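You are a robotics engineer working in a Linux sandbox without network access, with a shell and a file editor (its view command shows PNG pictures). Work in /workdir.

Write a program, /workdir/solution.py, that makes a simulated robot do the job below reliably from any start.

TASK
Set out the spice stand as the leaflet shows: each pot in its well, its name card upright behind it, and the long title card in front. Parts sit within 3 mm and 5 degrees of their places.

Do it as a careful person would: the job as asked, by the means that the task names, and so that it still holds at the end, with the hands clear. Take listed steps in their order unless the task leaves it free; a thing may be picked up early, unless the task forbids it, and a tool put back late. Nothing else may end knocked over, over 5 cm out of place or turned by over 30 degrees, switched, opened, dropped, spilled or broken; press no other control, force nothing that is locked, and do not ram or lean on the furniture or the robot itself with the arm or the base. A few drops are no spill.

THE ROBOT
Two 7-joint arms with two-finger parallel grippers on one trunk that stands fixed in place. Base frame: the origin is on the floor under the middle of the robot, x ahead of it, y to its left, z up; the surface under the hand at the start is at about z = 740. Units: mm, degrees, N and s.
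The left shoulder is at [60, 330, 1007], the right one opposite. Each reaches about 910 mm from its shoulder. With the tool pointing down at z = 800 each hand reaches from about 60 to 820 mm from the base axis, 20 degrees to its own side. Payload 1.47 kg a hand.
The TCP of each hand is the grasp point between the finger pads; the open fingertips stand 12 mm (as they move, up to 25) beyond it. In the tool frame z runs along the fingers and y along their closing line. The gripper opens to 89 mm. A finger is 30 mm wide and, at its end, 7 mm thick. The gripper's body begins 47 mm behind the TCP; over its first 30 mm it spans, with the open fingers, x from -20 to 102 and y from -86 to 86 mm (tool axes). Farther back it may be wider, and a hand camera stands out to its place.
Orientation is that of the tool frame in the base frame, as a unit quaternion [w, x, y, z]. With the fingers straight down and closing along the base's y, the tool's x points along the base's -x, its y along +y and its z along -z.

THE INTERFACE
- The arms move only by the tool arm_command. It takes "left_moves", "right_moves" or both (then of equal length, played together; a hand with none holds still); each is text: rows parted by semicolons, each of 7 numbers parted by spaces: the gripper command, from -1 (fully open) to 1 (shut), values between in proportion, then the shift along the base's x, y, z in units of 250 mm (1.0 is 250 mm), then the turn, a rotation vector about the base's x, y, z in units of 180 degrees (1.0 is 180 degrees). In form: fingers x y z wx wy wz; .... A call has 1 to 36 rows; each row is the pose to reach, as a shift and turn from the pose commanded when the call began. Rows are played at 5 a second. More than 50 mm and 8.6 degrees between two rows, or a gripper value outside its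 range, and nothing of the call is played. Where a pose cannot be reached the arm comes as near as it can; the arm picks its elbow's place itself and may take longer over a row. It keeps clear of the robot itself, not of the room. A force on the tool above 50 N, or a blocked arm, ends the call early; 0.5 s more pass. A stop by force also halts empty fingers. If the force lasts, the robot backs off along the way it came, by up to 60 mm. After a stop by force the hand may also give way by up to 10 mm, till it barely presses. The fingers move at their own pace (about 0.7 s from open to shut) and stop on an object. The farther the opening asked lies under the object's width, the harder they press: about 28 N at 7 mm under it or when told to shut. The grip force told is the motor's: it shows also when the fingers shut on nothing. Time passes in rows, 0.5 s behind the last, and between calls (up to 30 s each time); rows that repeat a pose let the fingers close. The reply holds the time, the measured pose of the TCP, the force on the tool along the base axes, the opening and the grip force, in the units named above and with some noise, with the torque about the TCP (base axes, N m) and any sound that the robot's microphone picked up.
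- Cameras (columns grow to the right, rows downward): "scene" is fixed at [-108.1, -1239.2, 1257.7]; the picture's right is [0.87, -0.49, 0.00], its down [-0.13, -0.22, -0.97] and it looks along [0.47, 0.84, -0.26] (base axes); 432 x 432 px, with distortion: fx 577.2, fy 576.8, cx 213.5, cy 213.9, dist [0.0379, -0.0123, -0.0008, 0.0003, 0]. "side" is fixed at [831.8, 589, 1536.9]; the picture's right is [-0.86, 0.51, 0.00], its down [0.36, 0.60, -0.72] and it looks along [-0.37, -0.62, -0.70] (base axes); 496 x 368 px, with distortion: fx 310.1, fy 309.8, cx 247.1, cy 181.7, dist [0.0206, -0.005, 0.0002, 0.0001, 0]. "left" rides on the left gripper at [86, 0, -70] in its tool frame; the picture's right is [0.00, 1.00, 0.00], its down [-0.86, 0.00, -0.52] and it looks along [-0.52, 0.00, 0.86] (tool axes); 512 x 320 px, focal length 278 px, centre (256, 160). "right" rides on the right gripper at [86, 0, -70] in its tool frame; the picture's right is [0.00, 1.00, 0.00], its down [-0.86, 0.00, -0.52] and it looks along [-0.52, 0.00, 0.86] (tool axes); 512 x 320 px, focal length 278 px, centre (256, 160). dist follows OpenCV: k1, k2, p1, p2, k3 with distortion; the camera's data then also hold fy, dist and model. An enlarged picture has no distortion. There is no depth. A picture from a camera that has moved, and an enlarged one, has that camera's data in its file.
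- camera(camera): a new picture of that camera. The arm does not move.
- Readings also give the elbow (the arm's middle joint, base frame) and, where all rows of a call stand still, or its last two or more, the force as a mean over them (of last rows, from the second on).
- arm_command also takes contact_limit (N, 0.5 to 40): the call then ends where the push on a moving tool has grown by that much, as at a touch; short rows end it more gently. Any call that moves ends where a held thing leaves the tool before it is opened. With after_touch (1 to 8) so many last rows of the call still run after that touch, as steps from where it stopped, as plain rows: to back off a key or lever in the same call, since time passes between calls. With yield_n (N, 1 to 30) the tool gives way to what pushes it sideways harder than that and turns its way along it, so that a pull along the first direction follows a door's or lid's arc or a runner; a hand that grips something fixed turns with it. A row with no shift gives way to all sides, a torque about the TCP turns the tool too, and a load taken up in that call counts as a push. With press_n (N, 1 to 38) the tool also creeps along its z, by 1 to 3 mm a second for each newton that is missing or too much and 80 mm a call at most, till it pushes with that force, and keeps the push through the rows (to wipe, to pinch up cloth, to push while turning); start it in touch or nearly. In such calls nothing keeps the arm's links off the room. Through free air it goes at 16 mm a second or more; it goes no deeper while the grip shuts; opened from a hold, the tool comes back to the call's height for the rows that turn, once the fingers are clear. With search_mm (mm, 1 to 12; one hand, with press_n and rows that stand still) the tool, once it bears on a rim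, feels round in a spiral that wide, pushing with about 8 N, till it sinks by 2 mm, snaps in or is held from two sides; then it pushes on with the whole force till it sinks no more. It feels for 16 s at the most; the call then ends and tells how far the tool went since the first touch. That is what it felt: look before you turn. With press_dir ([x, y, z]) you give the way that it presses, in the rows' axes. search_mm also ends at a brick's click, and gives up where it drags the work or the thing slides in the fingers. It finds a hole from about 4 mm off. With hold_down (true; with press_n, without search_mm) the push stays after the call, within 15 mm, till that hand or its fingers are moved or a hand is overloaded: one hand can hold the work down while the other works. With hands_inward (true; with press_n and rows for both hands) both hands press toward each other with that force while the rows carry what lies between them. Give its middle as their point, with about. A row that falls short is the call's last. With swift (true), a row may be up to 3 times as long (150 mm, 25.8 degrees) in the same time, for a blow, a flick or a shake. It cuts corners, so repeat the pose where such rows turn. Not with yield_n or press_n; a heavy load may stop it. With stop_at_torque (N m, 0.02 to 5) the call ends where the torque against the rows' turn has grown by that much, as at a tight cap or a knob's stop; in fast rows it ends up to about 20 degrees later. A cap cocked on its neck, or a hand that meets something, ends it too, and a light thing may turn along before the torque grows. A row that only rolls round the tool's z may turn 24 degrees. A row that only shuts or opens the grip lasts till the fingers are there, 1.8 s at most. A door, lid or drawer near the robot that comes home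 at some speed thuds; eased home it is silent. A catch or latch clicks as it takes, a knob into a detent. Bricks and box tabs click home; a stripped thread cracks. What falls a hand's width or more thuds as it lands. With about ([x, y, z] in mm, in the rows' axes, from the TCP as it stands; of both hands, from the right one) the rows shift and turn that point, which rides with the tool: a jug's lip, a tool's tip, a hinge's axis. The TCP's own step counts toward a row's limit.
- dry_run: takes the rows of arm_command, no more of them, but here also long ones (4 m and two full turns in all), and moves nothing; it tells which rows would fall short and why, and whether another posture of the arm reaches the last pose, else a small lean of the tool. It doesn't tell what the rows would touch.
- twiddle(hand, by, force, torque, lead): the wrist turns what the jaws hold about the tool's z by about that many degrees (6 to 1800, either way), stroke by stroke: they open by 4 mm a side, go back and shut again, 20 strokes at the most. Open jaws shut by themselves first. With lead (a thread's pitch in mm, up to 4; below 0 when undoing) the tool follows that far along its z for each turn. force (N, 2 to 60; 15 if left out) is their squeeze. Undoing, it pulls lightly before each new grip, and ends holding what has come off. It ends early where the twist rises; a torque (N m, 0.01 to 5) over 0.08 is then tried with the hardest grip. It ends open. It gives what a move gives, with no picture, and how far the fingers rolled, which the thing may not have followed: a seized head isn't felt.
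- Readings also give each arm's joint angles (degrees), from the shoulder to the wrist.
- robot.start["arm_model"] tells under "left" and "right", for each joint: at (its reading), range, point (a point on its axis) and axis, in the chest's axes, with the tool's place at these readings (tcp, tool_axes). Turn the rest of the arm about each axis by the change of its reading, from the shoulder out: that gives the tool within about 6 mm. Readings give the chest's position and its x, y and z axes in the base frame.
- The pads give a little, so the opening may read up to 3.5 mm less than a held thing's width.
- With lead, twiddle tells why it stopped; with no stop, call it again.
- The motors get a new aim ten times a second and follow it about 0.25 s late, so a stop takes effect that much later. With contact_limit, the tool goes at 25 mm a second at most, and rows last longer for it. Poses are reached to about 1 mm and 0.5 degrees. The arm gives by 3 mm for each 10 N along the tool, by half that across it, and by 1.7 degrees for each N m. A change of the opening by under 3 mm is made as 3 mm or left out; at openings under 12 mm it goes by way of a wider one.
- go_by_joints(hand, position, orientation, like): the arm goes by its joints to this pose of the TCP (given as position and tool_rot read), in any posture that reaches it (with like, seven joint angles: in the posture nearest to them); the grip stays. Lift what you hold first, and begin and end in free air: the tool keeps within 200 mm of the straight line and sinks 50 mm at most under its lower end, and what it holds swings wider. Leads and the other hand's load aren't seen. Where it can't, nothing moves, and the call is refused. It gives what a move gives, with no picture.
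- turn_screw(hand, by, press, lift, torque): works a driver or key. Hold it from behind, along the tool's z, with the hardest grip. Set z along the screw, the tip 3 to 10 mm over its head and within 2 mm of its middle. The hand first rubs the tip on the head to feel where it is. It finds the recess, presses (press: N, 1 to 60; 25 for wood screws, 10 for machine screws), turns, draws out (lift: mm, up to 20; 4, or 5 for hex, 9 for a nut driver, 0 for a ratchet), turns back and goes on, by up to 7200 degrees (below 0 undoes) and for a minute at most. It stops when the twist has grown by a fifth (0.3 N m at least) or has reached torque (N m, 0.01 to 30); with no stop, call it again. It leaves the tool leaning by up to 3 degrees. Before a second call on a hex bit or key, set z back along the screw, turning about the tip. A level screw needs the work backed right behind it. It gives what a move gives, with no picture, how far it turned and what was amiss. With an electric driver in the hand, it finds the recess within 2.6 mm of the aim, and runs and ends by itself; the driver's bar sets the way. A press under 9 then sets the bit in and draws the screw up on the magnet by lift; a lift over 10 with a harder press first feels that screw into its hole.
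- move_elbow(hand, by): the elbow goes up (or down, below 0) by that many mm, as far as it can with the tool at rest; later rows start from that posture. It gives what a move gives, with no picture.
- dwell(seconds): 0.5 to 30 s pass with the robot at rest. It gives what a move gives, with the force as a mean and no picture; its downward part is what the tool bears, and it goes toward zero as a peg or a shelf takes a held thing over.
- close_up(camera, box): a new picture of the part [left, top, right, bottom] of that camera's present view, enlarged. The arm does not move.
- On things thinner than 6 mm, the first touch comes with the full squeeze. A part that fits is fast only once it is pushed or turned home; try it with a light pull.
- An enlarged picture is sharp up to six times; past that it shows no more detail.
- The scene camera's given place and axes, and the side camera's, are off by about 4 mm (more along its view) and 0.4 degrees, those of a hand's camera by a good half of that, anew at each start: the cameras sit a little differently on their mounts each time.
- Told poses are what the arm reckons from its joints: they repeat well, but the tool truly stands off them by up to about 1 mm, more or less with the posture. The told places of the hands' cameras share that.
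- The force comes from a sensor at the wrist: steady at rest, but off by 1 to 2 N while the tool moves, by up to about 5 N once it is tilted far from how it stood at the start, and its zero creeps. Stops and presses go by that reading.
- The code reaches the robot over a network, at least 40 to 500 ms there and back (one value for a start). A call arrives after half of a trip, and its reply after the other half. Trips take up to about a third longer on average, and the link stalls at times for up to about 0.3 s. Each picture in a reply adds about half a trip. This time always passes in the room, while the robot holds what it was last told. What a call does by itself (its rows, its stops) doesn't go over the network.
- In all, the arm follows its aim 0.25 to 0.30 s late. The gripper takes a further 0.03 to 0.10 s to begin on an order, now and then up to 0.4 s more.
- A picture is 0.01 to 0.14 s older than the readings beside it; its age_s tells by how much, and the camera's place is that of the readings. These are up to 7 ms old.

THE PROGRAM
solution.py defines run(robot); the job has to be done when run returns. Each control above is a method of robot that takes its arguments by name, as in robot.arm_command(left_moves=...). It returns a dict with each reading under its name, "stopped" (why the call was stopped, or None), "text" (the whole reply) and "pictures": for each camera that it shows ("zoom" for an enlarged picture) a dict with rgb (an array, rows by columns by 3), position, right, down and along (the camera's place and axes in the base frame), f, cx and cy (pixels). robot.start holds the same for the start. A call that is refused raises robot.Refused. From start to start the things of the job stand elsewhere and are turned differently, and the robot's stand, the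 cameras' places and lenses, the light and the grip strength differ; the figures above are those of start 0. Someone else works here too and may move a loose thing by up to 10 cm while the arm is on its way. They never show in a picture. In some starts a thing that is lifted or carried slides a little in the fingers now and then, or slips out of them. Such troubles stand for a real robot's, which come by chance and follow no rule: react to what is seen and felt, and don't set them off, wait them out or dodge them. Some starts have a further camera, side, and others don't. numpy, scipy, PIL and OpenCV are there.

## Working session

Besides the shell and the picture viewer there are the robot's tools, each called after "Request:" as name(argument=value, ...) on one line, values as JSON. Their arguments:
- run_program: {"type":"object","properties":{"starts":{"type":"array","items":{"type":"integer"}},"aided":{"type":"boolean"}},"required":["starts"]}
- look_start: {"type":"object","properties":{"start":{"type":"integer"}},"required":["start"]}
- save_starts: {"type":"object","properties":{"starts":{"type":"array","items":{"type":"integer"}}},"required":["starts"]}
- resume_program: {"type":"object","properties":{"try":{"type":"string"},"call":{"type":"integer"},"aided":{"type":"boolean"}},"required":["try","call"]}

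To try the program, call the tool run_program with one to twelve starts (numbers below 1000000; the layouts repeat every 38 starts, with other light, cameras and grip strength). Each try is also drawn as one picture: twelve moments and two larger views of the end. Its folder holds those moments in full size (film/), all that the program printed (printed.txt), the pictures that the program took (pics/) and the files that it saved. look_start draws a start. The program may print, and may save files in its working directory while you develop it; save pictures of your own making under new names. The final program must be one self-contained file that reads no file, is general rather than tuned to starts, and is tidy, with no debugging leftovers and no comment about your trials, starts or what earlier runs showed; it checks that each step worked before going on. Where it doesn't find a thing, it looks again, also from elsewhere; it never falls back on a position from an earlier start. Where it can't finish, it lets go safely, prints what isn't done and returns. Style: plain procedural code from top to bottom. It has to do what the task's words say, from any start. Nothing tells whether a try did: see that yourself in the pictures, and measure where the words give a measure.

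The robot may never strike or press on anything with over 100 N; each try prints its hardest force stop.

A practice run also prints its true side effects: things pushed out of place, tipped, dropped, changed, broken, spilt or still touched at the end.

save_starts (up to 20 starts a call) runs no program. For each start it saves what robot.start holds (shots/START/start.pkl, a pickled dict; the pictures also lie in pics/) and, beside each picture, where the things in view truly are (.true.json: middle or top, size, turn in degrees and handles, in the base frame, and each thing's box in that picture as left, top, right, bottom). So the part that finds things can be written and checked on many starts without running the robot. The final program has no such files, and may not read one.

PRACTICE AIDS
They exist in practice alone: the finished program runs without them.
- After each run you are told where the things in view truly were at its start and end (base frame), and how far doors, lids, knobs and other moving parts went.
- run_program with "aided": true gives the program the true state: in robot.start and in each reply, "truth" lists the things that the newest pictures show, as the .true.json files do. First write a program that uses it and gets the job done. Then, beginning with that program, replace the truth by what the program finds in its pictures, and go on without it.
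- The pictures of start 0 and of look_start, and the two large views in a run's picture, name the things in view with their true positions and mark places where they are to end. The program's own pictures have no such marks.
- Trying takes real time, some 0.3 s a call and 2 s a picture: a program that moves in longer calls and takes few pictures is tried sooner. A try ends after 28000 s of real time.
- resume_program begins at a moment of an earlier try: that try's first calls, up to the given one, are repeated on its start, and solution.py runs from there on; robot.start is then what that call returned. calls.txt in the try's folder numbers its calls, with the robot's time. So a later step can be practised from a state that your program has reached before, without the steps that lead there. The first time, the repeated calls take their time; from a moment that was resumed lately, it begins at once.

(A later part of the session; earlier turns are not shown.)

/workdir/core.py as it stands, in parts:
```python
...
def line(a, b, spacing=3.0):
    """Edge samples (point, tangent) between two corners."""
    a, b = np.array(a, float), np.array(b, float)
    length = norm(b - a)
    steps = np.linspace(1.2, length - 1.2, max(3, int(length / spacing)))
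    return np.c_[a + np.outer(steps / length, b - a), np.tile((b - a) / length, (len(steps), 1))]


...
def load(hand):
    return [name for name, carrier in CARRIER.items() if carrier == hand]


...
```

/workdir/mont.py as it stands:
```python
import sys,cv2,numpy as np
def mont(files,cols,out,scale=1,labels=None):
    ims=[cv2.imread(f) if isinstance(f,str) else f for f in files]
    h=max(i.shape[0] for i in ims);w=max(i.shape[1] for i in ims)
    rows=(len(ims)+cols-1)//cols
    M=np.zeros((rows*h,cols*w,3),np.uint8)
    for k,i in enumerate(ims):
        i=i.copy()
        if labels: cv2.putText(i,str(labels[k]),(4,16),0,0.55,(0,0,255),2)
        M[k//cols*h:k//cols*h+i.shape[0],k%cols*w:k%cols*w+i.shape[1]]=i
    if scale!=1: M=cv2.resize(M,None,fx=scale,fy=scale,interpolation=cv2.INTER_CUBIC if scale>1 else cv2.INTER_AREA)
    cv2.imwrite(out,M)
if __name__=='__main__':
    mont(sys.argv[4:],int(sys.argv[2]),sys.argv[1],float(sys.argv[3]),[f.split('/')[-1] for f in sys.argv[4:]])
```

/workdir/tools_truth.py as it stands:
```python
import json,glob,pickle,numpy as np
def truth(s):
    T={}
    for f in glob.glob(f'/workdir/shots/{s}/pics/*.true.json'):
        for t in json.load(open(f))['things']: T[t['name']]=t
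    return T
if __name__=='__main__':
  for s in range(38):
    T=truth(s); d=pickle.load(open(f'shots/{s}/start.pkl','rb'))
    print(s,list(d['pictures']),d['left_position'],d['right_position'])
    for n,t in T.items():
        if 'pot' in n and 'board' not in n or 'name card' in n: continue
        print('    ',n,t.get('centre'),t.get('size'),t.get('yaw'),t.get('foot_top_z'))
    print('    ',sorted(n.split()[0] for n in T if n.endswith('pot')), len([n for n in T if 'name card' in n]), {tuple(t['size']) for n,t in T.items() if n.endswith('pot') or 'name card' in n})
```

Request:
run_program(starts=[300,301,302,303,304,305,306,307,308,309,310,311])

```text
start 300: the program ran to its end; ended at 626 s after 276 calls; force stops 0; side effects: none; picture: runs/054_start300/film.png
truly, at the start (base frame, mm): spice stand middle [595.0, 58.0, 768.0], turned -94.0 degrees; paprika pot middle [623.0, 259.0, 771.0], turned -102.0 degrees; paprika name card middle [705.0, -268.0, 785.0], turned -91.0 degrees; turmeric pot middle [562.0, 355.0, 771.0], turned -102.0 degrees; turmeric name card middle [708.0, -124.0, 785.0], turned -91.0 degrees; oregano pot middle [713.0, 232.0, 771.0], turned -168.0 degrees; oregano name card middle [628.0, -122.0, 785.0], turned -91.0 degrees; salt pot middle [651.0, 328.0, 771.0], turned 13.0 degrees; salt name card middle [625.0, -266.0, 785.0], turned -91.0 degrees; pepper pot middle [543.0, 265.0, 771.0], turned -31.0 degrees; pepper name card middle [707.0, -196.0, 785.0], turned -91.0 degrees; sumac pot middle [718.0, 323.0, 771.0], turned -102.0 degrees; sumac name card middle [627.0, -194.0, 785.0], turned -91.0 degrees; long title card middle [547.0, -193.0, 771.0], turned -91.0 degrees; blue lead middle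 [556.0, -610.0, 743.0]; yellow lead middle [556.0, -760.0, 743.0]
truly, at the end (base frame, mm): spice stand middle [595.0, 58.0, 768.0], turned -94.0 degrees; paprika pot middle [556.0, 134.0, 776.0], turned -116.0 degrees; paprika name card middle [595.0, 132.0, 790.0], turned -93.0 degrees; turmeric pot middle [553.0, 61.0, 776.0], turned -136.0 degrees; turmeric name card middle [591.0, 59.0, 790.0], turned -94.0 degrees; oregano pot middle [548.0, -13.0, 776.0], turned -172.0 degrees; oregano name card middle [587.0, -15.0, 790.0], turned -93.0 degrees; salt pot middle [641.0, 130.0, 802.0], turned 9.0 degrees; salt name card middle [680.0, 127.0, 816.0], turned -94.0 degrees; pepper pot middle [637.0, 56.0, 802.0], turned -44.0 degrees; pepper name card middle [676.0, 53.0, 816.0], turned -93.0 degrees; sumac pot middle [632.0, -18.0, 802.0], turned -135.0 degrees; sumac name card middle [671.0, -20.0, 816.0], turned -94.0 degrees; long title card middle [508.0, 64.0, 765.0], turned -93.0 degrees; red lead middle [556.0, -460.0, 743.0]; red plug middle [665.0, -498.0, 747.0], turned -90.0 degrees
real 411 s [" ['pepper card']"] straighten 0 ['The spice stand is set out.']

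start 301: the program ran to its end; ended at 658 s after 316 calls; force stops 0; side effects: none; picture: runs/054_start301/film.png
truly, at the start (base frame, mm): spice stand middle [618.0, 67.0, 768.0], turned -85.0 degrees; paprika pot middle [652.0, 271.0, 771.0], turned 165.0 degrees; paprika name card middle [725.0, -268.0, 785.0], turned -85.0 degrees; turmeric pot middle [561.0, 358.0, 771.0], turned -86.0 degrees; turmeric name card middle [714.0, -125.0, 785.0], turned -85.0 degrees; oregano pot middle [726.0, 287.0, 771.0], turned -86.0 degrees; oregano name card middle [634.0, -131.0, 785.0], turned -85.0 degrees; salt pot middle [645.0, 356.0, 771.0], turned -56.0 degrees; salt name card middle [646.0, -275.0, 785.0], turned -85.0 degrees; pepper pot middle [567.0, 276.0, 771.0], turned -86.0 degrees; pepper name card middle [720.0, -196.0, 785.0], turned -85.0 degrees; sumac pot middle [721.0, 369.0, 771.0], turned -86.0 degrees; sumac name card middle [640.0, -203.0, 785.0], turned -85.0 degrees; long title card middle [560.0, -209.0, 771.0], turned -85.0 degrees; blue lead middle [556.0, -610.0, 743.0]; grey pot board middle [644.0, 323.0, 746.0], turned -86.0 degrees
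truly, at the end (base frame, mm): spice stand middle [582.0, 68.0, 768.0], turned -85.0 degrees; paprika pot middle [532.0, 138.0, 776.0], turned 150.0 degrees; paprika name card middle [572.0, 141.0, 790.0], turned -85.0 degrees; turmeric pot middle [539.0, 64.0, 776.0], turned -121.0 degrees; turmeric name card middle [578.0, 67.0, 790.0], turned -85.0 degrees; oregano pot middle [545.0, -9.0, 776.0], turned -111.0 degrees; oregano name card middle [585.0, -6.0, 790.0], turned -85.0 degrees; salt pot middle [617.0, 145.0, 802.0], turned -71.0 degrees; salt name card middle [656.0, 149.0, 816.0], turned -85.0 degrees; pepper pot middle [624.0, 71.0, 802.0], turned -101.0 degrees; pepper name card middle [663.0, 75.0, 816.0], turned -85.0 degrees; sumac pot middle [630.0, -2.0, 802.0], turned -115.0 degrees; sumac name card middle [669.0, 1.0, 816.0], turned -85.0 degrees; long title card middle [496.0, 60.0, 765.0], turned -85.0 degrees; red lead middle [556.0, -460.0, 743.0]; red plug middle [665.0, -498.0, 747.0], turned -90.0 degrees
real 450 s [' []'] straighten 0 ['Trouble: the sumac card slipped out of the fingers.', 'The spice stand is set out.']

start 302: the program ran to its end; ended at 724 s after 315 calls; force stops 0; side effects: none; picture: runs/054_start302/film.png
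truly, at the start (base frame, mm): spice stand middle [692.0, -81.0, 768.0], turned -92.0 degrees; paprika pot middle [673.0, 135.0, 771.0], turned 114.0 degrees; paprika name card middle [743.0, -446.0, 785.0], turned -96.0 degrees; turmeric pot middle [608.0, 204.0, 771.0], turned -89.0 degrees; turmeric name card middle [758.0, -303.0, 785.0], turned -96.0 degrees; oregano pot middle [769.0, 124.0, 771.0], turned -89.0 degrees; oregano name card middle [678.0, -295.0, 785.0], turned -96.0 degrees; salt pot middle [672.0, 208.0, 771.0], turned 0.0 degrees; salt name card middle [664.0, -438.0, 785.0], turned -96.0 degrees; pepper pot middle [609.0, 122.0, 771.0], turned -89.0 degrees; pepper name card middle [751.0, -374.0, 785.0], turned -96.0 degrees; sumac pot middle [759.0, 190.0, 771.0], turned 175.0 degrees; sumac name card middle [671.0, -366.0, 785.0], turned -96.0 degrees; long title card middle [592.0, -358.0, 771.0], turned -96.0 degrees; red lead middle [606.0, -610.0, 743.0]; blue lead middle [606.0, -760.0, 743.0]
truly, at the end (base frame, mm): spice stand middle [657.0, -77.0, 768.0], turned -90.0 degrees; paprika pot middle [613.0, -4.0, 776.0], turned 95.0 degrees; paprika name card middle [653.0, -5.0, 790.0], turned -90.0 degrees; turmeric pot middle [613.0, -77.0, 776.0], turned -120.0 degrees; turmeric name card middle [654.0, -78.0, 790.0], turned -90.0 degrees; oregano pot middle [613.0, -150.0, 776.0], turned -92.0 degrees; oregano name card middle [652.0, -150.0, 790.0], turned -91.0 degrees; salt pot middle [698.0, -4.0, 802.0], turned -9.0 degrees; salt name card middle [738.0, -5.0, 816.0], turned -90.0 degrees; pepper pot middle [698.0, -77.0, 802.0], turned -130.0 degrees; pepper name card middle [738.0, -78.0, 816.0], turned -90.0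 degrees; sumac pot middle [698.0, -151.0, 802.0], turned 108.0 degrees; sumac name card middle [737.0, -151.0, 816.0], turned -90.0 degrees; long title card middle [570.0, -78.0, 765.0], turned -90.0 degrees; red lead middle [606.0, -610.0, 743.0]; grey card board middle [671.0, -366.0, 752.0], turned -96.0 degrees
real 480 s [" ['salt card']"] straighten 0 ['Trouble: the pepper pot slipped out of the fingers.', 'The spice stand is set out.']

start 303: the program ran to its end; ended at 586 s after 288 calls; force stops 0; side effects: none; picture: runs/054_start303/film.png
truly, at the start (base frame, mm): spice stand middle [660.0, -32.0, 768.0], turned -96.0 degrees; paprika pot middle [662.0, 166.0, 771.0], turned -89.0 degrees; paprika name card middle [750.0, -359.0, 785.0], turned -90.0 degrees; turmeric pot middle [572.0, 230.0, 771.0], turned 37.0 degrees; turmeric name card middle [749.0, -215.0, 785.0], turned -90.0 degrees; oregano pot middle [742.0, 168.0, 771.0], turned -89.0 degrees; oregano name card middle [669.0, -216.0, 785.0], turned -90.0 degrees; salt pot middle [660.0, 248.0, 771.0], turned -89.0 degrees; salt name card middle [670.0, -360.0, 785.0], turned -90.0 degrees; pepper pot middle [582.0, 164.0, 771.0], turned -89.0 degrees; pepper name card middle [749.0, -287.0, 785.0], turned -90.0 degrees; sumac pot middle [730.0, 247.0, 771.0], turned -74.0 degrees; sumac name card middle [669.0, -288.0, 785.0], turned -90.0 degrees; long title card middle [589.0, -288.0, 771.0], turned -90.0 degrees; grey pot board middle [661.0, 207.0, 746.0], turned -89.0 degrees; red lead middle [606.0, -560.0, 743.0]
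truly, at the end (base frame, mm): spice stand middle [622.0, -30.0, 768.0], turned -96.0 degrees; paprika pot middle [586.0, 48.0, 776.0], turned -94.0 degrees; paprika name card middle [625.0, 44.0, 790.0], turned -96.0 degrees; turmeric pot middle [579.0, -26.0, 776.0], turned 22.0 degrees; turmeric name card middle [618.0, -30.0, 790.0], turned -96.0 degrees; oregano pot middle [572.0, -100.0, 776.0], turned -114.0 degrees; oregano name card middle [611.0, -104.0, 790.0], turned -96.0 degrees; salt pot middle [671.0, 39.0, 802.0], turned -94.0 degrees; salt name card middle [709.0, 35.0, 816.0], turned -96.0 degrees; pepper pot middle [663.0, -34.0, 802.0], turned -133.0 degrees; pepper name card middle [703.0, -39.0, 816.0], turned -96.0 degrees; sumac pot middle [656.0, -108.0, 802.0], turned -139.0 degrees; sumac name card middle [695.0, -112.0, 816.0], turned -96.0 degrees; long title card middle [535.0, -22.0, 765.0], turned -96.0 degrees; red lead middle [606.0, -560.0, 743.0]; red plug middle [715.0, -523.0, 747.0], turned -90.0 degrees
real 395 s [' []'] straighten 0 ['The spice stand is set out.']

start 304: the program ran to its end; ended at 593 s after 278 calls; force stops 0; side effects: none; picture: runs/054_start304/film.png
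truly, at the start (base frame, mm): spice stand middle [627.0, 5.0, 768.0], turned -86.0 degrees; paprika pot middle [646.0, 225.0, 771.0], turned -83.0 degrees; paprika name card middle [704.0, -343.0, 785.0], turned -94.0 degrees; turmeric pot middle [556.0, 296.0, 771.0], turned -83.0 degrees; turmeric name card middle [713.0, -199.0, 785.0], turned -94.0 degrees; oregano pot middle [725.0, 235.0, 771.0], turned -83.0 degrees; oregano name card middle [633.0, -194.0, 785.0], turned -94.0 degrees; salt pot middle [619.0, 306.0, 771.0], turned -83.0 degrees; salt name card middle [624.0, -338.0, 785.0], turned -94.0 degrees; pepper pot middle [566.0, 215.0, 771.0], turned -83.0 degrees; pepper name card middle [708.0, -271.0, 785.0], turned -94.0 degrees; sumac pot middle [715.0, 316.0, 771.0], turned -83.0 degrees; sumac name card middle [629.0, -266.0, 785.0], turned -94.0 degrees; long title card middle [549.0, -261.0, 771.0], turned -94.0 degrees; grey pot board middle [641.0, 265.0, 746.0], turned -83.0 degrees; grey card board middle [629.0, -266.0, 752.0], turned -94.0 degrees
truly, at the end (base frame, mm): spice stand middle [590.0, 4.0, 768.0], turned -86.0 degrees; paprika pot middle [542.0, 75.0, 776.0], turned -95.0 degrees; paprika name card middle [581.0, 78.0, 790.0], turned -86.0 degrees; turmeric pot middle [548.0, 1.0, 776.0], turned -109.0 degrees; turmeric name card middle [586.0, 4.0, 790.0], turned -86.0 degrees; oregano pot middle [552.0, -72.0, 776.0], turned -109.0 degrees; oregano name card middle [591.0, -71.0, 790.0], turned -86.0 degrees; salt pot middle [627.0, 81.0, 802.0], turned -89.0 degrees; salt name card middle [666.0, 83.0, 816.0], turned -86.0 degrees; pepper pot middle [632.0, 7.0, 802.0], turned -99.0 degrees; pepper name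 card middle [671.0, 10.0, 816.0], turned -86.0 degrees; sumac pot middle [637.0, -66.0, 802.0], turned -139.0 degrees; sumac name card middle [676.0, -64.0, 816.0], turned -86.0 degrees; long title card middle [503.0, -1.0, 765.0], turned -86.0 degrees; red lead middle [556.0, -510.0, 743.0]; red plug middle [665.0, -473.0, 747.0], turned -90.0 degrees
real 410 s [" ['salt card']"] straighten 0 ['The spice stand is set out.']

start 305: the program ran to its end; ended at 599 s after 320 calls; force stops 0; side effects: none; picture: runs/054_start305/film.png
truly, at the start (base frame, mm): spice stand middle [682.0, 75.0, 768.0], turned -91.0 degrees; paprika pot middle [698.0, 262.0, 771.0], turned -89.0 degrees; paprika name card middle [770.0, -283.0, 785.0], turned -86.0 degrees; turmeric pot middle [616.0, 342.0, 771.0], turned -89.0 degrees; turmeric name card middle [761.0, -140.0, 785.0], turned -86.0 degrees; oregano pot middle [781.0, 257.0, 771.0], turned -99.0 degrees; oregano name card middle [681.0, -145.0, 785.0], turned -86.0 degrees; salt pot middle [696.0, 344.0, 771.0], turned -89.0 degrees; salt name card middle [690.0, -289.0, 785.0], turned -86.0 degrees; pepper pot middle [618.0, 261.0, 771.0], turned -89.0 degrees; pepper name card middle [766.0, -212.0, 785.0], turned -86.0 degrees; sumac pot middle [776.0, 345.0, 771.0], turned -89.0 degrees; sumac name card middle [686.0, -217.0, 785.0], turned -86.0 degrees; long title card middle [606.0, -222.0, 771.0], turned -86.0 degrees; blue lead middle [606.0, -610.0, 743.0]; yellow lead middle [606.0, -760.0, 743.0]
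truly, at the end (base frame, mm): spice stand middle [645.0, 71.0, 768.0], turned -91.0 degrees; paprika pot middle [603.0, 146.0, 776.0], turned -88.0 degrees; paprika name card middle [643.0, 144.0, 790.0], turned -91.0 degrees; turmeric pot middle [601.0, 72.0, 776.0], turned -120.0 degrees; turmeric name card middle [642.0, 71.0, 790.0], turned -91.0 degrees; oregano pot middle [600.0, -1.0, 776.0], turned -108.0 degrees; oregano name card middle [640.0, -1.0, 790.0], turned -91.0 degrees; salt pot middle [688.0, 144.0, 802.0], turned -88.0 degrees; salt name card middle [727.0, 143.0, 816.0], turned -91.0 degrees; pepper pot middle [686.0, 71.0, 802.0], turned -100.0 degrees; pepper name card middle [726.0, 70.0, 816.0], turned -91.0 degrees; sumac pot middle [685.0, -3.0, 802.0], turned -101.0 degrees; sumac name card middle [724.0, -3.0, 816.0], turned -91.0 degrees; long title card middle [558.0, 73.0, 765.0], turned -91.0 degrees; red lead middle [606.0, -460.0, 743.0]; blue lead middle [606.0, -610.0, 743.0]
real 457 s [' []'] straighten 0 ['Trouble: the salt pot slipped out of the fingers.', 'The spice stand is set out.']

start 306: the program ran to its end; ended at 1076 s after 350 calls; force stops 0; side effects: none; picture: runs/054_start306/film.png
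truly, at the start (base frame, mm): spice stand middle [615.0, 116.0, 768.0], turned -89.0 degrees; paprika pot middle [628.0, 319.0, 771.0], turned -78.0 degrees; paprika name card middle [690.0, -209.0, 785.0], turned -95.0 degrees; turmeric pot middle [519.0, 392.0, 771.0], turned -169.0 degrees; turmeric name card middle [702.0, -65.0, 785.0], turned -95.0 degrees; oregano pot middle [706.0, 336.0, 771.0], turned -78.0 degrees; oregano name card middle [622.0, -59.0, 785.0], turned -95.0 degrees; salt pot middle [597.0, 404.0, 771.0], turned 160.0 degrees; salt name card middle [610.0, -202.0, 785.0], turned -95.0 degrees; pepper pot middle [550.0, 302.0, 771.0], turned -78.0 degrees; pepper name card middle [696.0, -137.0, 785.0], turned -95.0 degrees; sumac pot middle [700.0, 416.0, 771.0], turned -77.0 degrees; sumac name card middle [616.0, -131.0, 785.0], turned -95.0 degrees; long title card middle [536.0, -124.0, 771.0], turned -95.0 degrees; grey pot board middle [619.0, 359.0, 746.0], turned -78.0 degrees; grey card board middle [616.0, -131.0, 752.0], turned -95.0 degrees
truly, at the end (base frame, mm): spice stand middle [580.0, 114.0, 768.0], turned -90.0 degrees; paprika pot middle [628.0, 319.0, 771.0], turned -78.0 degrees; paprika name card middle [690.0, -209.0, 785.0], turned -95.0 degrees; turmeric pot middle [519.0, 392.0, 771.0], turned -169.0 degrees; turmeric name card middle [702.0, -65.0, 785.0], turned -95.0 degrees; oregano pot middle [706.0, 336.0, 771.0], turned -78.0 degrees; oregano name card middle [622.0, -59.0, 785.0], turned -95.0 degrees; salt pot middle [622.0, 188.0, 802.0], turned 130.0 degrees; salt name card middle [646.0, -190.0, 760.0], turned -103.0 degrees; pepper pot middle [621.0, 114.0, 802.0], turned -88.0 degrees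; pepper name card middle [696.0, -137.0, 785.0], turned -95.0 degrees; sumac pot middle [621.0, 40.0, 802.0], turned -117.0 degrees; sumac name card middle [616.0, -129.0, 785.0], turned -95.0 degrees; long title card middle [536.0, -124.0, 771.0], turned -95.0 degrees; red lead middle [556.0, -410.0, 743.0]; blue lead middle [556.0, -560.0, 743.0]
real 577 s [] straighten 0 ['Trouble: the salt card slipped out of the fingers.', 'Trouble: the salt card could not be taken.', 'Trouble: the salt card could not be taken.', 'Trouble: the salt card could not be taken.', 'Trouble: the salt card could not be taken.', 'Not finished: the trouble does not go away.', 'Not in place: salt card, pepper card, sumac card, paprika pot, turmeric pot, oregano pot, ']

start 307: the program ran to its end; ended at 611 s after 293 calls; force stops 0; side effects: none; picture: runs/054_start307/film.png
truly, at the start (base frame, mm): spice stand middle [665.0, -48.0, 768.0], turned -87.0 degrees; paprika pot middle [684.0, 160.0, 771.0], turned 70.0 degrees; paprika name card middle [754.0, -381.0, 785.0], turned -84.0 degrees; turmeric pot middle [610.0, 225.0, 771.0], turned -85.0 degrees; turmeric name card middle [740.0, -238.0, 785.0], turned -84.0 degrees; oregano pot middle [777.0, 158.0, 771.0], turned -85.0 degrees; oregano name card middle [660.0, -246.0, 785.0], turned -84.0 degrees; salt pot middle [681.0, 240.0, 771.0], turned 82.0 degrees; salt name card middle [674.0, -389.0, 785.0], turned -84.0 degrees; pepper pot middle [617.0, 143.0, 771.0], turned -85.0 degrees; pepper name card middle [747.0, -309.0, 785.0], turned -84.0 degrees; sumac pot middle [769.0, 240.0, 771.0], turned -85.0 degrees; sumac name card middle [667.0, -317.0, 785.0], turned -84.0 degrees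; long title card middle [588.0, -325.0, 771.0], turned -84.0 degrees; red lead middle [606.0, -560.0, 743.0]; blue lead middle [606.0, -710.0, 743.0]
truly, at the end (base frame, mm): spice stand middle [629.0, -46.0, 768.0], turned -86.0 degrees; paprika pot middle [581.0, 24.0, 776.0], turned 55.0 degrees; paprika name card middle [620.0, 26.0, 790.0], turned -86.0 degrees; turmeric pot middle [586.0, -49.0, 776.0], turned -111.0 degrees; turmeric name card middle [626.0, -46.0, 790.0], turned -86.0 degrees; oregano pot middle [590.0, -122.0, 776.0], turned -92.0 degrees; oregano name card middle [630.0, -119.0, 790.0], turned -87.0 degrees; salt pot middle [665.0, 30.0, 802.0], turned 68.0 degrees; salt name card middle [705.0, 32.0, 816.0], turned -86.0 degrees; pepper pot middle [670.0, -43.0, 802.0], turned -121.0 degrees; pepper name card middle [709.0, -40.0, 816.0], turned -86.0 degrees; sumac pot middle [675.0, -117.0, 802.0], turned -151.0 degrees; sumac name card middle [714.0, -113.0, 816.0], turned -86.0 degrees; long title card middle [542.0, -51.0, 765.0], turned -86.0 degrees; red lead middle [606.0, -560.0, 743.0]; red plug middle [715.0, -523.0, 747.0], turned -90.0 degrees
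real 411 s [" ['salt card']"] straighten 0 ['The spice stand is set out.']

start 308: the program ran to its end; ended at 587 s after 304 calls; force stops 0; side effects: none; picture: runs/054_start308/film.png
truly, at the start (base frame, mm): spice stand middle [670.0, -42.0, 768.0], turned -90.0 degrees; paprika pot middle [675.0, 170.0, 771.0], turned -98.0 degrees; paprika name card middle [723.0, -380.0, 785.0], turned -99.0 degrees; turmeric pot middle [607.0, 263.0, 771.0], turned -98.0 degrees; turmeric name card middle [747.0, -238.0, 785.0], turned -99.0 degrees; oregano pot middle [750.0, 174.0, 771.0], turned 23.0 degrees; oregano name card middle [668.0, -225.0, 785.0], turned -99.0 degrees; salt pot middle [687.0, 251.0, 771.0], turned -98.0 degrees; salt name card middle [645.0, -367.0, 785.0], turned -99.0 degrees; pepper pot middle [596.0, 191.0, 771.0], turned -98.0 degrees; pepper name card middle [735.0, -309.0, 785.0], turned -99.0 degrees; sumac pot middle [766.0, 240.0, 771.0], turned -98.0 degrees; sumac name card middle [656.0, -296.0, 785.0], turned -99.0 degrees; long title card middle [577.0, -283.0, 771.0], turned -99.0 degrees; grey pot board middle [681.0, 211.0, 746.0], turned -98.0 degrees; red lead middle [606.0, -560.0, 743.0]
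truly, at the end (base frame, mm): spice stand middle [632.0, -38.0, 768.0], turned -90.0 degrees; paprika pot middle [589.0, 35.0, 776.0], turned -107.0 degrees; paprika name card middle [628.0, 36.0, 790.0], turned -90.0 degrees; turmeric pot middle [589.0, -38.0, 776.0], turned -128.0 degrees; turmeric name card middle [628.0, -39.0, 790.0], turned -90.0 degrees; oregano pot middle [589.0, -112.0, 776.0], turned 23.0 degrees; oregano name card middle [628.0, -113.0, 790.0], turned -90.0 degrees; salt pot middle [674.0, 35.0, 802.0], turned -117.0 degrees; salt name card middle [713.0, 36.0, 816.0], turned -90.0 degrees; pepper pot middle [673.0, -38.0, 802.0], turned -138.0 degrees; pepper name card middle [713.0, -38.0, 816.0], turned -90.0 degrees; sumac pot middle [674.0, -112.0, 802.0], turned -167.0 degrees; sumac name card middle [713.0, -112.0, 816.0], turned -90.0 degrees; long title card middle [545.0, -39.0, 765.0], turned -90.0 degrees; red lead middle [606.0, -560.0, 743.0]; red plug middle [715.0, -523.0, 747.0], turned -90.0 degrees
real 421 s [' []'] straighten 0 ['Trouble: the oregano card slipped out of the fingers.', 'The spice stand is set out.']

start 309: the program ran to its end; ended at 1913 s after 667 calls; force stops 0; side effects: mp pot paprika on the floor; picture: runs/054_start309/film.png
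truly, at the start (base frame, mm): spice stand middle [685.0, 27.0, 768.0], turned -91.0 degrees; paprika pot middle [660.0, 234.0, 771.0], turned -107.0 degrees; paprika name card middle [774.0, -310.0, 785.0], turned -84.0 degrees; turmeric pot middle [607.0, 335.0, 771.0], turned -107.0 degrees; turmeric name card middle [760.0, -167.0, 785.0], turned -84.0 degrees; oregano pot middle [737.0, 211.0, 771.0], turned -107.0 degrees; oregano name card middle [680.0, -175.0, 785.0], turned -84.0 degrees; salt pot middle [684.0, 312.0, 771.0], turned -107.0 degrees; salt name card middle [695.0, -318.0, 785.0], turned -84.0 degrees; pepper pot middle [592.0, 247.0, 771.0], turned 85.0 degrees; pepper name card middle [767.0, -239.0, 785.0], turned -84.0 degrees; sumac pot middle [760.0, 290.0, 771.0], turned -107.0 degrees; sumac name card middle [687.0, -247.0, 785.0], turned -84.0 degrees; long title card middle [608.0, -254.0, 771.0], turned -84.0 degrees; grey card board middle [687.0, -247.0, 752.0], turned -84.0 degrees
truly, at the end (base frame, mm): spice stand middle [584.0, 31.0, 768.0], turned -91.0 degrees; paprika pot middle [-199.0, 1424.0, 23.0], turned -90.0 degrees; paprika name card middle [773.0, -310.0, 785.0], turned -84.0 degrees; turmeric pot middle [607.0, 335.0, 771.0], turned -107.0 degrees; turmeric name card middle [759.0, -167.0, 785.0], turned -84.0 degrees; oregano pot middle [737.0, 211.0, 771.0], turned -107.0 degrees; oregano name card middle [680.0, -175.0, 785.0], turned -84.0 degrees; salt pot middle [627.0, 104.0, 802.0], turned -171.0 degrees; salt name card middle [666.0, 104.0, 816.0], turned -91.0 degrees; pepper pot middle [625.0, 30.0, 802.0], turned 84.0 degrees; pepper name card middle [664.0, 30.0, 816.0], turned -91.0 degrees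; sumac pot middle [624.0, -44.0, 802.0], turned -128.0 degrees; sumac name card middle [663.0, -44.0, 816.0], turned -91.0 degrees; long title card middle [607.0, -254.0, 771.0], turned -84.0 degrees; red lead middle [606.0, -510.0, 743.0]; red plug middle [715.0, -473.0, 747.0], turned -90.0 degrees
real 1122 s [] straighten 0 ['Trouble: the paprika pot slipped out of the fingers.', 'Trouble: the paprika pot was not found.', 'Trouble: the paprika pot was not found.', 'Trouble: the paprika pot was not found.', 'Trouble: the paprika pot was not found.', 'Not finished: the trouble does not go away.', 'Not in place: paprika pot, turmeric pot, oregano pot, paprika card, turmeric card, oregano']

start 310: the program ran to its end; ended at 598 s after 295 calls; force stops 0; side effects: none; picture: runs/054_start310/film.png
truly, at the start (base frame, mm): spice stand middle [652.0, 60.0, 768.0], turned -84.0 degrees; paprika pot middle [676.0, 275.0, 771.0], turned -151.0 degrees; paprika name card middle [772.0, -286.0, 785.0], turned -90.0 degrees; turmeric pot middle [604.0, 343.0, 771.0], turned -84.0 degrees; turmeric name card middle [772.0, -142.0, 785.0], turned -90.0 degrees; oregano pot middle [782.0, 278.0, 771.0], turned -164.0 degrees; oregano name card middle [692.0, -142.0, 785.0], turned -90.0 degrees; salt pot middle [684.0, 351.0, 771.0], turned -84.0 degrees; salt name card middle [692.0, -286.0, 785.0], turned -90.0 degrees; pepper pot middle [612.0, 262.0, 771.0], turned -84.0 degrees; pepper name card middle [772.0, -214.0, 785.0], turned -90.0 degrees; sumac pot middle [751.0, 352.0, 771.0], turned 161.0 degrees; sumac name card middle [692.0, -214.0, 785.0], turned -90.0 degrees; long title card middle [612.0, -214.0, 771.0], turned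 -90.0 degrees; grey pot board middle [688.0, 311.0, 746.0], turned -84.0 degrees; blue lead middle [606.0, -610.0, 743.0]
truly, at the end (base frame, mm): spice stand middle [614.0, 58.0, 768.0], turned -84.0 degrees; paprika pot middle [563.0, 127.0, 776.0], turned -164.0 degrees; paprika name card middle [603.0, 130.0, 790.0], turned -84.0 degrees; turmeric pot middle [571.0, 54.0, 776.0], turned -118.0 degrees; turmeric name card middle [610.0, 58.0, 790.0], turned -84.0 degrees; oregano pot middle [578.0, -19.0, 776.0], turned -169.0 degrees; oregano name card middle [617.0, -14.0, 790.0], turned -85.0 degrees; salt pot middle [648.0, 136.0, 802.0], turned -89.0 degrees; salt name card middle [687.0, 139.0, 816.0], turned -84.0 degrees; pepper pot middle [655.0, 62.0, 802.0], turned -98.0 degrees; pepper name card middle [694.0, 66.0, 816.0], turned -84.0 degrees; sumac pot middle [662.0, -11.0, 802.0], turned 125.0 degrees; sumac name card middle [702.0, -6.0, 816.0], turned -84.0 degrees; long title card middle [527.0, 50.0, 765.0], turned -84.0 degrees; red lead middle [606.0, -460.0, 743.0]; blue lead middle [606.0, -610.0, 743.0]
real 410 s [" ['salt card']"] straighten 0 ['The spice stand is set out.']

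start 311: the program ran to its end; ended at 526 s after 287 calls; force stops 0; side effects: none; picture: runs/054_start311/film.png
truly, at the start (base frame, mm): spice stand middle [692.0, -36.0, 768.0], turned -86.0 degrees; paprika pot middle [656.0, 188.0, 771.0], turned -94.0 degrees; paprika name card middle [764.0, -395.0, 785.0], turned -91.0 degrees; turmeric pot middle [581.0, 275.0, 771.0], turned -94.0 degrees; turmeric name card middle [767.0, -251.0, 785.0], turned -91.0 degrees; oregano pot middle [735.0, 183.0, 771.0], turned -94.0 degrees; oregano name card middle [687.0, -249.0, 785.0], turned -91.0 degrees; salt pot middle [661.0, 270.0, 771.0], turned -94.0 degrees; salt name card middle [684.0, -393.0, 785.0], turned -91.0 degrees; pepper pot middle [576.0, 193.0, 771.0], turned -94.0 degrees; pepper name card middle [766.0, -323.0, 785.0], turned -91.0 degrees; sumac pot middle [752.0, 284.0, 771.0], turned 95.0 degrees; sumac name card middle [686.0, -321.0, 785.0], turned -91.0 degrees; long title card middle [606.0, -319.0, 771.0], turned -91.0 degrees; grey card board middle [686.0, -321.0, 752.0], turned -91.0 degrees; red lead middle [606.0, -560.0, 743.0]
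truly, at the end (base frame, mm): spice stand middle [652.0, -37.0, 768.0], turned -85.0 degrees; paprika pot middle [602.0, 32.0, 776.0], turned -105.0 degrees; paprika name card middle [641.0, 35.0, 790.0], turned -84.0 degrees; turmeric pot middle [608.0, -41.0, 776.0], turned -118.0 degrees; turmeric name card middle [648.0, -37.0, 790.0], turned -85.0 degrees; oregano pot middle [614.0, -114.0, 776.0], turned -130.0 degrees; oregano name card middle [654.0, -110.0, 790.0], turned -86.0 degrees; salt pot middle [686.0, 40.0, 802.0], turned -106.0 degrees; salt name card middle [726.0, 43.0, 816.0], turned -85.0 degrees; pepper pot middle [692.0, -33.0, 802.0], turned -108.0 degrees; pepper name card middle [732.0, -30.0, 816.0], turned -85.0 degrees; sumac pot middle [699.0, -106.0, 802.0], turned 27.0 degrees; sumac name card middle [738.0, -102.0, 816.0], turned -85.0 degrees; long title card middle [565.0, -45.0, 765.0], turned -85.0 degrees; red lead middle [606.0, -560.0, 743.0]; red plug middle [715.0, -523.0, 747.0], turned -90.0 degrees
real 378 s [' []'] straighten 0 ['The spice stand is set out.']
```

```bash
cd /workdir && for r in 301 302 305 306 308 309; do echo == $r; grep -B3 -A1 "slipped" runs/054_start$r/log.txt | cut -c1-190; done; grep -A22 "slipped" runs/054_start306/log.txt | grep fit | cut -c1-150;  grep -A30 "slipped" runs/054_start309/log.txt | cut -c1-150 | head -16
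```

```text
== 301
 313.3   lower short 0.2
 314.9   mv r [ 640. -205.  817.] e [0. 0. 0.] 0.0 sl 132 roll 265 w 2.3 F [-0.  0. -0.] j [ 6 33  3]  
 316.6   mv r [ 640. -205.  832.] e [0.2 0.  0. ] 0.1 sl 130 roll 265 w 2.3 F [ 0.  0. -0.] j [ 6 32  3]  
Trouble: the sumac card slipped out of the fingers.
 318.4 REGROUP stopped in row 4 (right hand): the held thing left the tool; the commanded pose is now the measured one lost {'sumac card': array([ 640., -203.,  845.])}  right joints allow a
== 302
 144.3   mv l [609. 120. 794.] e [0. 0. 0.] 0.0 sl 143 roll 72 w 44.9 F [0. 0. 1.] j [13 34 11]  
 146.1   mv l [609. 120. 809.] e [ 0.3 -0.1  0.1] 0.3 sl 142 roll 72 w 44.9 F [ 0. -0. -0.] j [13 33 11]  
 146.1   park right [ 560. -480. 1020.] [ -18.    8.    2.   98.   -0.   74. -122.] 
Trouble: the pepper pot slipped out of the fingers.
 148.6 REGROUP stopped in row 5 (left hand): the held thing left the tool; the commanded pose is now the measured one lost {'pepper pot': array([610., 121., 851.])}  left joints allow a turn
== 305
 102.2   mv l [696. 344. 794.] e [0. 0. 0.] 0.0 sl 95 roll 70 w 44.8 F [-0. -0.  0.] j [-4 42  5]  
 103.6   mv l [696. 343. 809.] e [ 0.5  0.3 -0. ] 0.0 sl 94 roll 70 w 44.8 F [-0. -0. -1.] j [-4 41  5]  
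 103.6   park right [ 561. -479. 1019.] [ -18.    9.    1.   98.   -0.   73. -122.] 
Trouble: the salt pot slipped out of the fingers.
 105.3 REGROUP stopped in row 3 (left hand): the held thing left the tool; the commanded pose is now the measured one lost {'salt pot': array([696., 345., 828.])}  left joints allow a turn a
== 306
 214.8   lower short 0.0
 216.5   mv r [ 609. -210.  814.] e [0. 0. 0.] 0.0 sl 187 roll 269 w 2.4 F [-0. -0. -0.] j [-14  30  16]  
 218.2   mv r [ 609. -210.  829.] e [-0.1 -0.2 -0.1] 0.1 sl 186 roll 268 w 2.4 F [-0. -0. -0.] j [-14  29  16]  
Trouble: the salt card slipped out of the fingers.
 220.3 REGROUP stopped in row 5 (right hand): the held thing left the tool; the commanded pose is now the measured one lost {'salt card': array([ 610., -203.,  851.])}  right joints allow a 
== 308
 476.6   lower short -0.1
 478.1   mv r [ 668. -225.  817.] e [0. 0. 0.] 0.0 sl 105 roll 250 w 2.3 F [-0.  0. -0.] j [ 4 38  8]  
 479.6   mv r [ 668. -225.  832.] e [0.  0.1 0.1] 0.2 sl 103 roll 250 w 2.3 F [-0.  0. -0.] j [ 3 36  8]  
Trouble: the oregano card slipped out of the fingers.
 481.2 REGROUP stopped in row 3 (right hand): the held thing left the tool; the commanded pose is now the measured one lost {'oregano card': array([ 668., -226.,  828.])}  right joints allow
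== 309
 364.1   mv l [659. 234. 809.] e [0.2 0.1 0.2] 0.2 sl 123 roll 70 w 44.8 F [-0. -0. -0.] j [-6 37 21]  
 364.1   park right [ 560. -480. 1020.] [ -17.    8.    0.   98.    0.   73. -122.] 
 366.1   mv l [659. 235. 869.] e [-0.3 -0.   0.1] 0.2 sl 114 roll 69 w 44.8 F [-0.  0. -0.] j [-7 32 22]  
Trouble: the paprika pot slipped out of the fingers.
 367.7 REGROUP stopped in row 5 (left hand): the held thing left the tool; the commanded pose is now the measured one lost {'paprika pot': array([596., 165., 828.])}  left joints allow a tur
 234.0   fit v21 stand [579.6 114.8 740.   -0.   -0.  -90.4] q 0.90
 244.8   fit v22 rack [ 614.9 -130.9  740.    -0.    -0.   -94.9] q 0.83
 254.8   fit v23 rack [ 616.5 -130.4  740.    -0.    -0.   -94.6] q 0.81
 254.8   fit v23 salt card [ 608.3 -214.6  739.7   -1.8    8.2  -94.3] q 0.70
 271.4   fit v24 rack [ 616.4 -130.7  740.    -0.    -0.   -94.8] q 0.85
 271.4   fit v24 salt card [ 607.  -215.8  739.6    3.1    3.2  -94.3] q 0.53
Trouble: the paprika pot slipped out of the fingers.
 367.7 REGROUP stopped in row 5 (left hand): the held thing left the tool; the commanded pose is now the measured one lost {'paprika pot': array([596.
 367.7   park right [ 560. -480. 1020.] [ -17.    8.    0.   98.    0.   73. -122.] stopped in row 5 (left hand): the held thing left the tool; the co
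 369.6   mv l [595. 164. 954.] e [0.1 0.  0.6] 0.3 sl 136 roll 66 w 29.4 F [-0.  0. -0.] j [-7 18 29]  
 371.2   park left [ 559.  482. 1021.] [ -20.    8.    4.   98.   -0.   74. -122.] 
 371.2   park right [ 560. -480. 1020.] [ -17.    8.    0.   98.    0.   73. -122.] 
 375.2   mv l [ 464.   32. 1025.] e [0.1 0.2 0.3] 0.3 sl 189 roll 37 w 89.0 F [-0.  0.  0.] j [ 9 -3 30]  
 375.2   fit v37 stand [582.7  32.2 740.   -0.   -0.  -90.8] q 0.89
 375.2 PULL [0. 0. 0.]
 375.2 PART paprika pot
 375.2   park right [ 560. -480. 1020.] [ -17.    8.    0.   98.    0.   73. -122.] 
 381.8   mv l [ 479.  144. 1025.] e [ 0.1 -0.   0.2] 0.1 sl 228 roll 34 w 89.0 F [-0. -0. -0.] j [  4 -12  22]  
 381.8 TUMBLED v38 paprika pot [ 826. -104.  800.] tilt 33 q 0.70 False 
 381.8 TUMBLED v38 paprika pot [582.  99. 759.] tilt 124 q 0.88 False 
 381.8 TUMBLED v38 paprika pot [ 823. -102.  802.] tilt 34 q 0.68 False 
 381.8   park right [ 560. -480. 1020.] [ -17.    8.    0.   98.    0.   73. -122.] 
```

View /workdir/runs/054_start309/film.png

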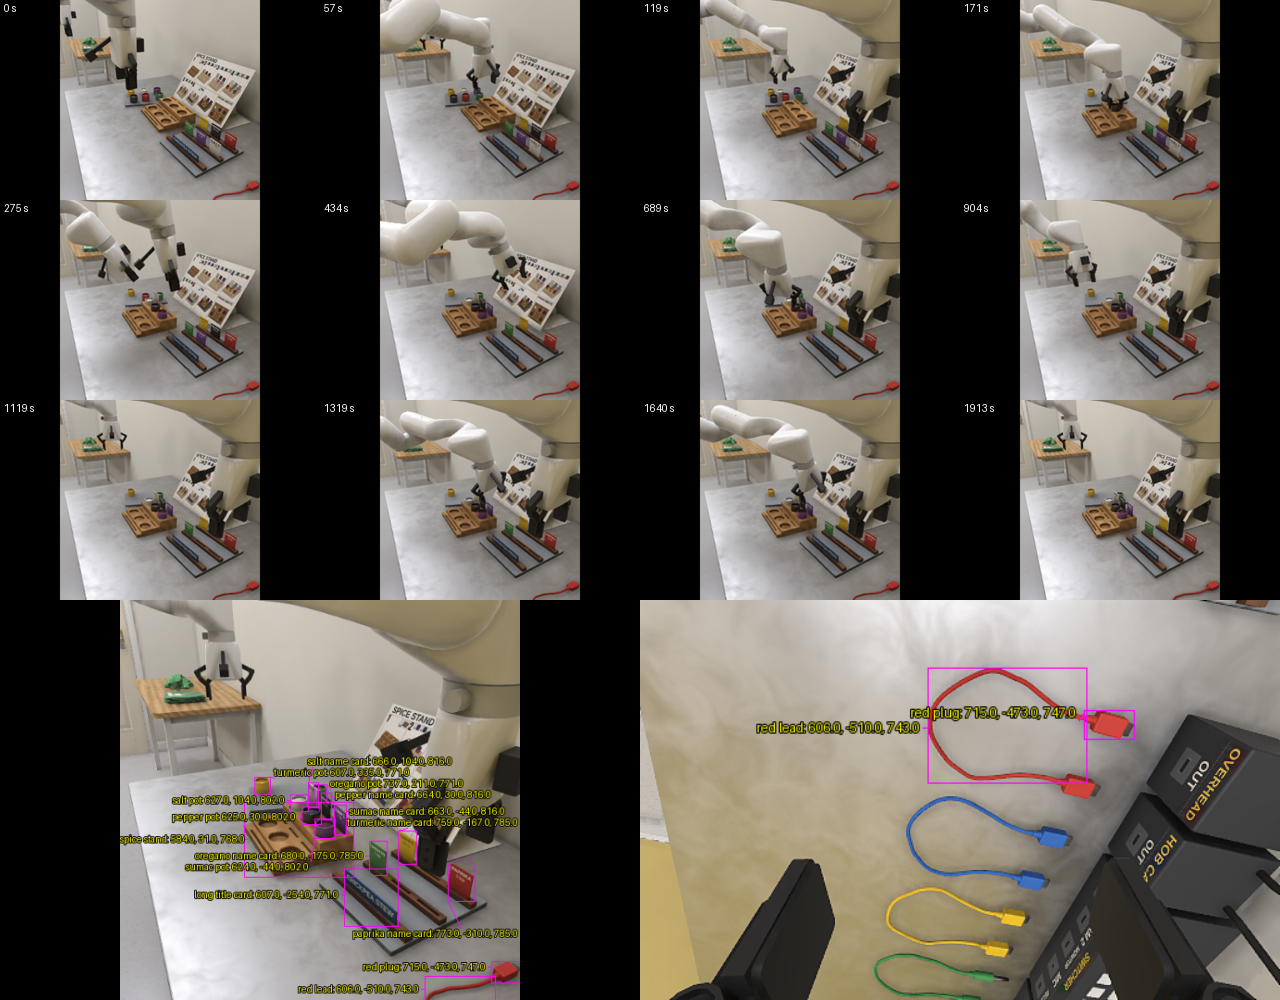

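```bash
cd /workdir && python3 - <<'E'
import cv2,numpy as np
a=cv2.imread('start0/pics/000_scene.png'); b=cv2.imread('start0/pics/000_side.png')
c=cv2.imread('runs/054_start306/pics/000_scene.png')
h=432
m=np.hstack([a,cv2.resize(b,(582,432)),cv2.resize(c,(int(c.shape[1]*432/c.shape[0]),432))])
cv2.imwrite('v/a.png',m)
E
python3 dv.py 054_start306 1.2 22 23 raw >/dev/null 2>&1; cp v/a.png v/b.png; python3 - <<'E'
import cv2,numpy as np
a=cv2.imread('/workdir/start0/pics/000_scene.png'); b=cv2.imread('/workdir/start0/pics/000_side.png')
c=cv2.imread('/workdir/runs/054_start306/pics/000_scene.png')
m=np.hstack([a,cv2.resize(b,(582,432)),cv2.resize(c,(int(c.shape[1]*432/c.shape[0]),432))])
cv2.imwrite('/workdir/v/a.png',m)
E
cat kin.py | head -60
```

```text
from lib0 import *
from tools_truth import truth
SH={'left':np.array([60,330,1007.]),'right':np.array([60,-330,1007.])}
def slack(h,p,z):
    d=np.array(p)-247*z-SH[h]; al=d@z; pe=np.linalg.norm(d-al*z)-76
    return 648.8-np.hypot(al,pe)
def best_card(h,p,yaw,out=0):
    Q=Rz(yaw); b=(-1e9,0)
    for a in range(-50,51,5):
      for o in {out,-out}:
        z=Q@Rx(o)@Ry(a)@[0,0,-1.]
        s=slack(h,p,z)
        if s>8 : 
            if b[0]<8 or abs(a)<abs(b[1]): b=(s,a)
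        elif s>b[0]: b=(s,a)
    return b
def best_pot(h,p):
    d=np.array(p)-SH[h]; d[2]=0; d/=np.linalg.norm(d)
    for a in range(0,60,2):
        z=d*np.sin(np.radians(a))+[0,0,-np.cos(np.radians(a))]
        if slack(h,p,z)>8: return a
    return 99
if __name__=='__main__':
  N=['salt','pepper','sumac','paprika','turmeric','oregano']
  for s in range(38):
    T=truth(s); c=np.array(T['spice stand']['centre']); c[2]=0; yaw=T['spice stand']['yaw']; Q=Rz(yaw)
    W=[c+Q@[x,y,z] for y,z in [(40,824),(-46,798)] for x in (-74,0,74)]
    SL=[c+Q@[x,y,z] for y,z in [(80,865),(-6,840)] for x in (-74,0,74)]+[c+Q@[0,-88,810]]
    f=lambda b:('%d'%abs(b[1]) if b[0]>8 else 'X%d'%b[0])
    print(s,'potpick',max(best_pot('left',np.array(T[n+' pot']['centre'])+[0,0,22]) for n in N),'potplace',max(best_pot('left',w) for w in W),
      '| cardpick',' '.join(f(best_card('right',np.array(T[n+' name card']['centre'])+[0,0,40],T[n+' name card']['yaw'])) for n in ['turmeric','pepper','paprika','oregano']),
      '| placeR',' '.join(f(best_card('right',p,yaw)) for p in SL),'| placeL',' '.join(f(best_card('left',p,yaw)) for p in SL[:3]))
```

View /workdir/v/a.png

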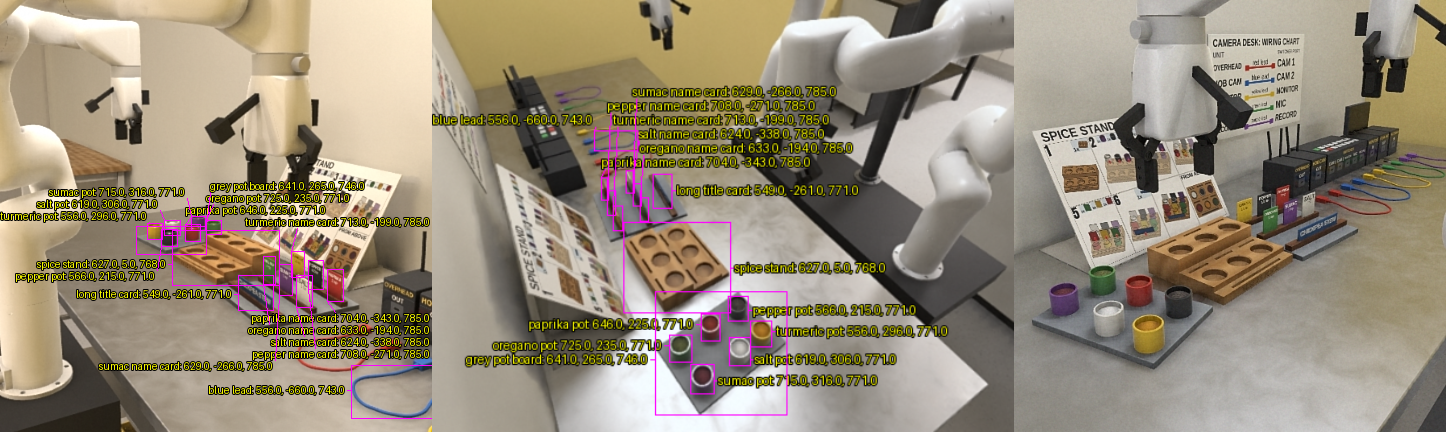

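View /workdir/v/b.png

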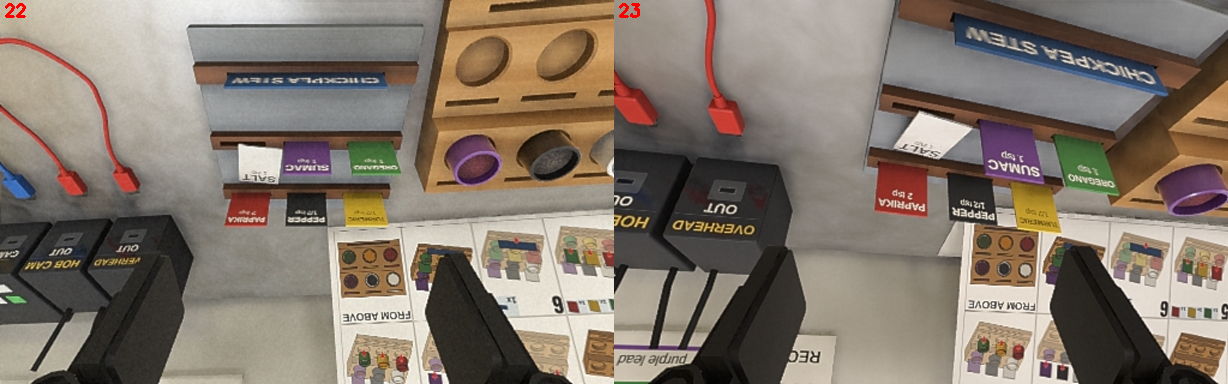

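```bash
cd /workdir && cat > t20.py <<'E'
import cv2,json,numpy as np,sys,glob
def plan(f,z=740,x0=-300,x1=900,y0=-1100,y1=900,s=0.36):
    J=json.load(open(f+'.json')); im=cv2.imread(f+'.png')
    R=np.array([J['right'],J['down'],J['along']]); p=np.array(J['position'])
    Y,X=np.meshgrid(np.arange(y1,y0,-1/s),np.arange(x1,x0,-1/s))
    L=(np.stack([X,Y,z+0*X],-1)-p)@R.T
    u=L[...,0]/L[...,2].clip(1); v=L[...,1]/L[...,2].clip(1); r2=(u*u+v*v).clip(0,2); d=J.get('dist',[0,0])
    k=1+d[0]*r2+d[1]*r2*r2
    o=cv2.remap(im,(u*k*J['f']+J['cx']).astype('f4'),(v*k*J.get('fy',J['f'])+J['cy']).astype('f4'),cv2.INTER_LINEAR)
    for x in range(0,500,100): cv2.line(o,(0,int((x1-x)*s)),(9999,int((x1-x)*s)),(0,0,255) if x==0 else (255,0,0),1)
    for y in range(-1000,900,500): cv2.line(o,(int((y1-y)*s),0),(int((y1-y)*s),9999),(0,160,0),1)
    return o
fs=sorted(glob.glob('shots/*/pics/000_side.png'),key=lambda f:int(f.split('/')[1]))
print(len(fs),[f.split('/')[1] for f in fs])
ims=[plan(f[:-4]) for f in fs[:4]]
cv2.imwrite('v/a.png',np.vstack([np.hstack(ims[:2]),np.hstack(ims[2:])]))
E
python3 t20.py
```

```text
38 ['0', '1', '2', '3', '4', '5', '6', '7', '8', '9', '10', '11', '12', '13', '14', '15', '16', '17', '18', '19', '20', '21', '22', '23', '24', '25', '26', '27', '28', '29', '30', '31', '32', '33', '34', '35', '36', '37']
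```

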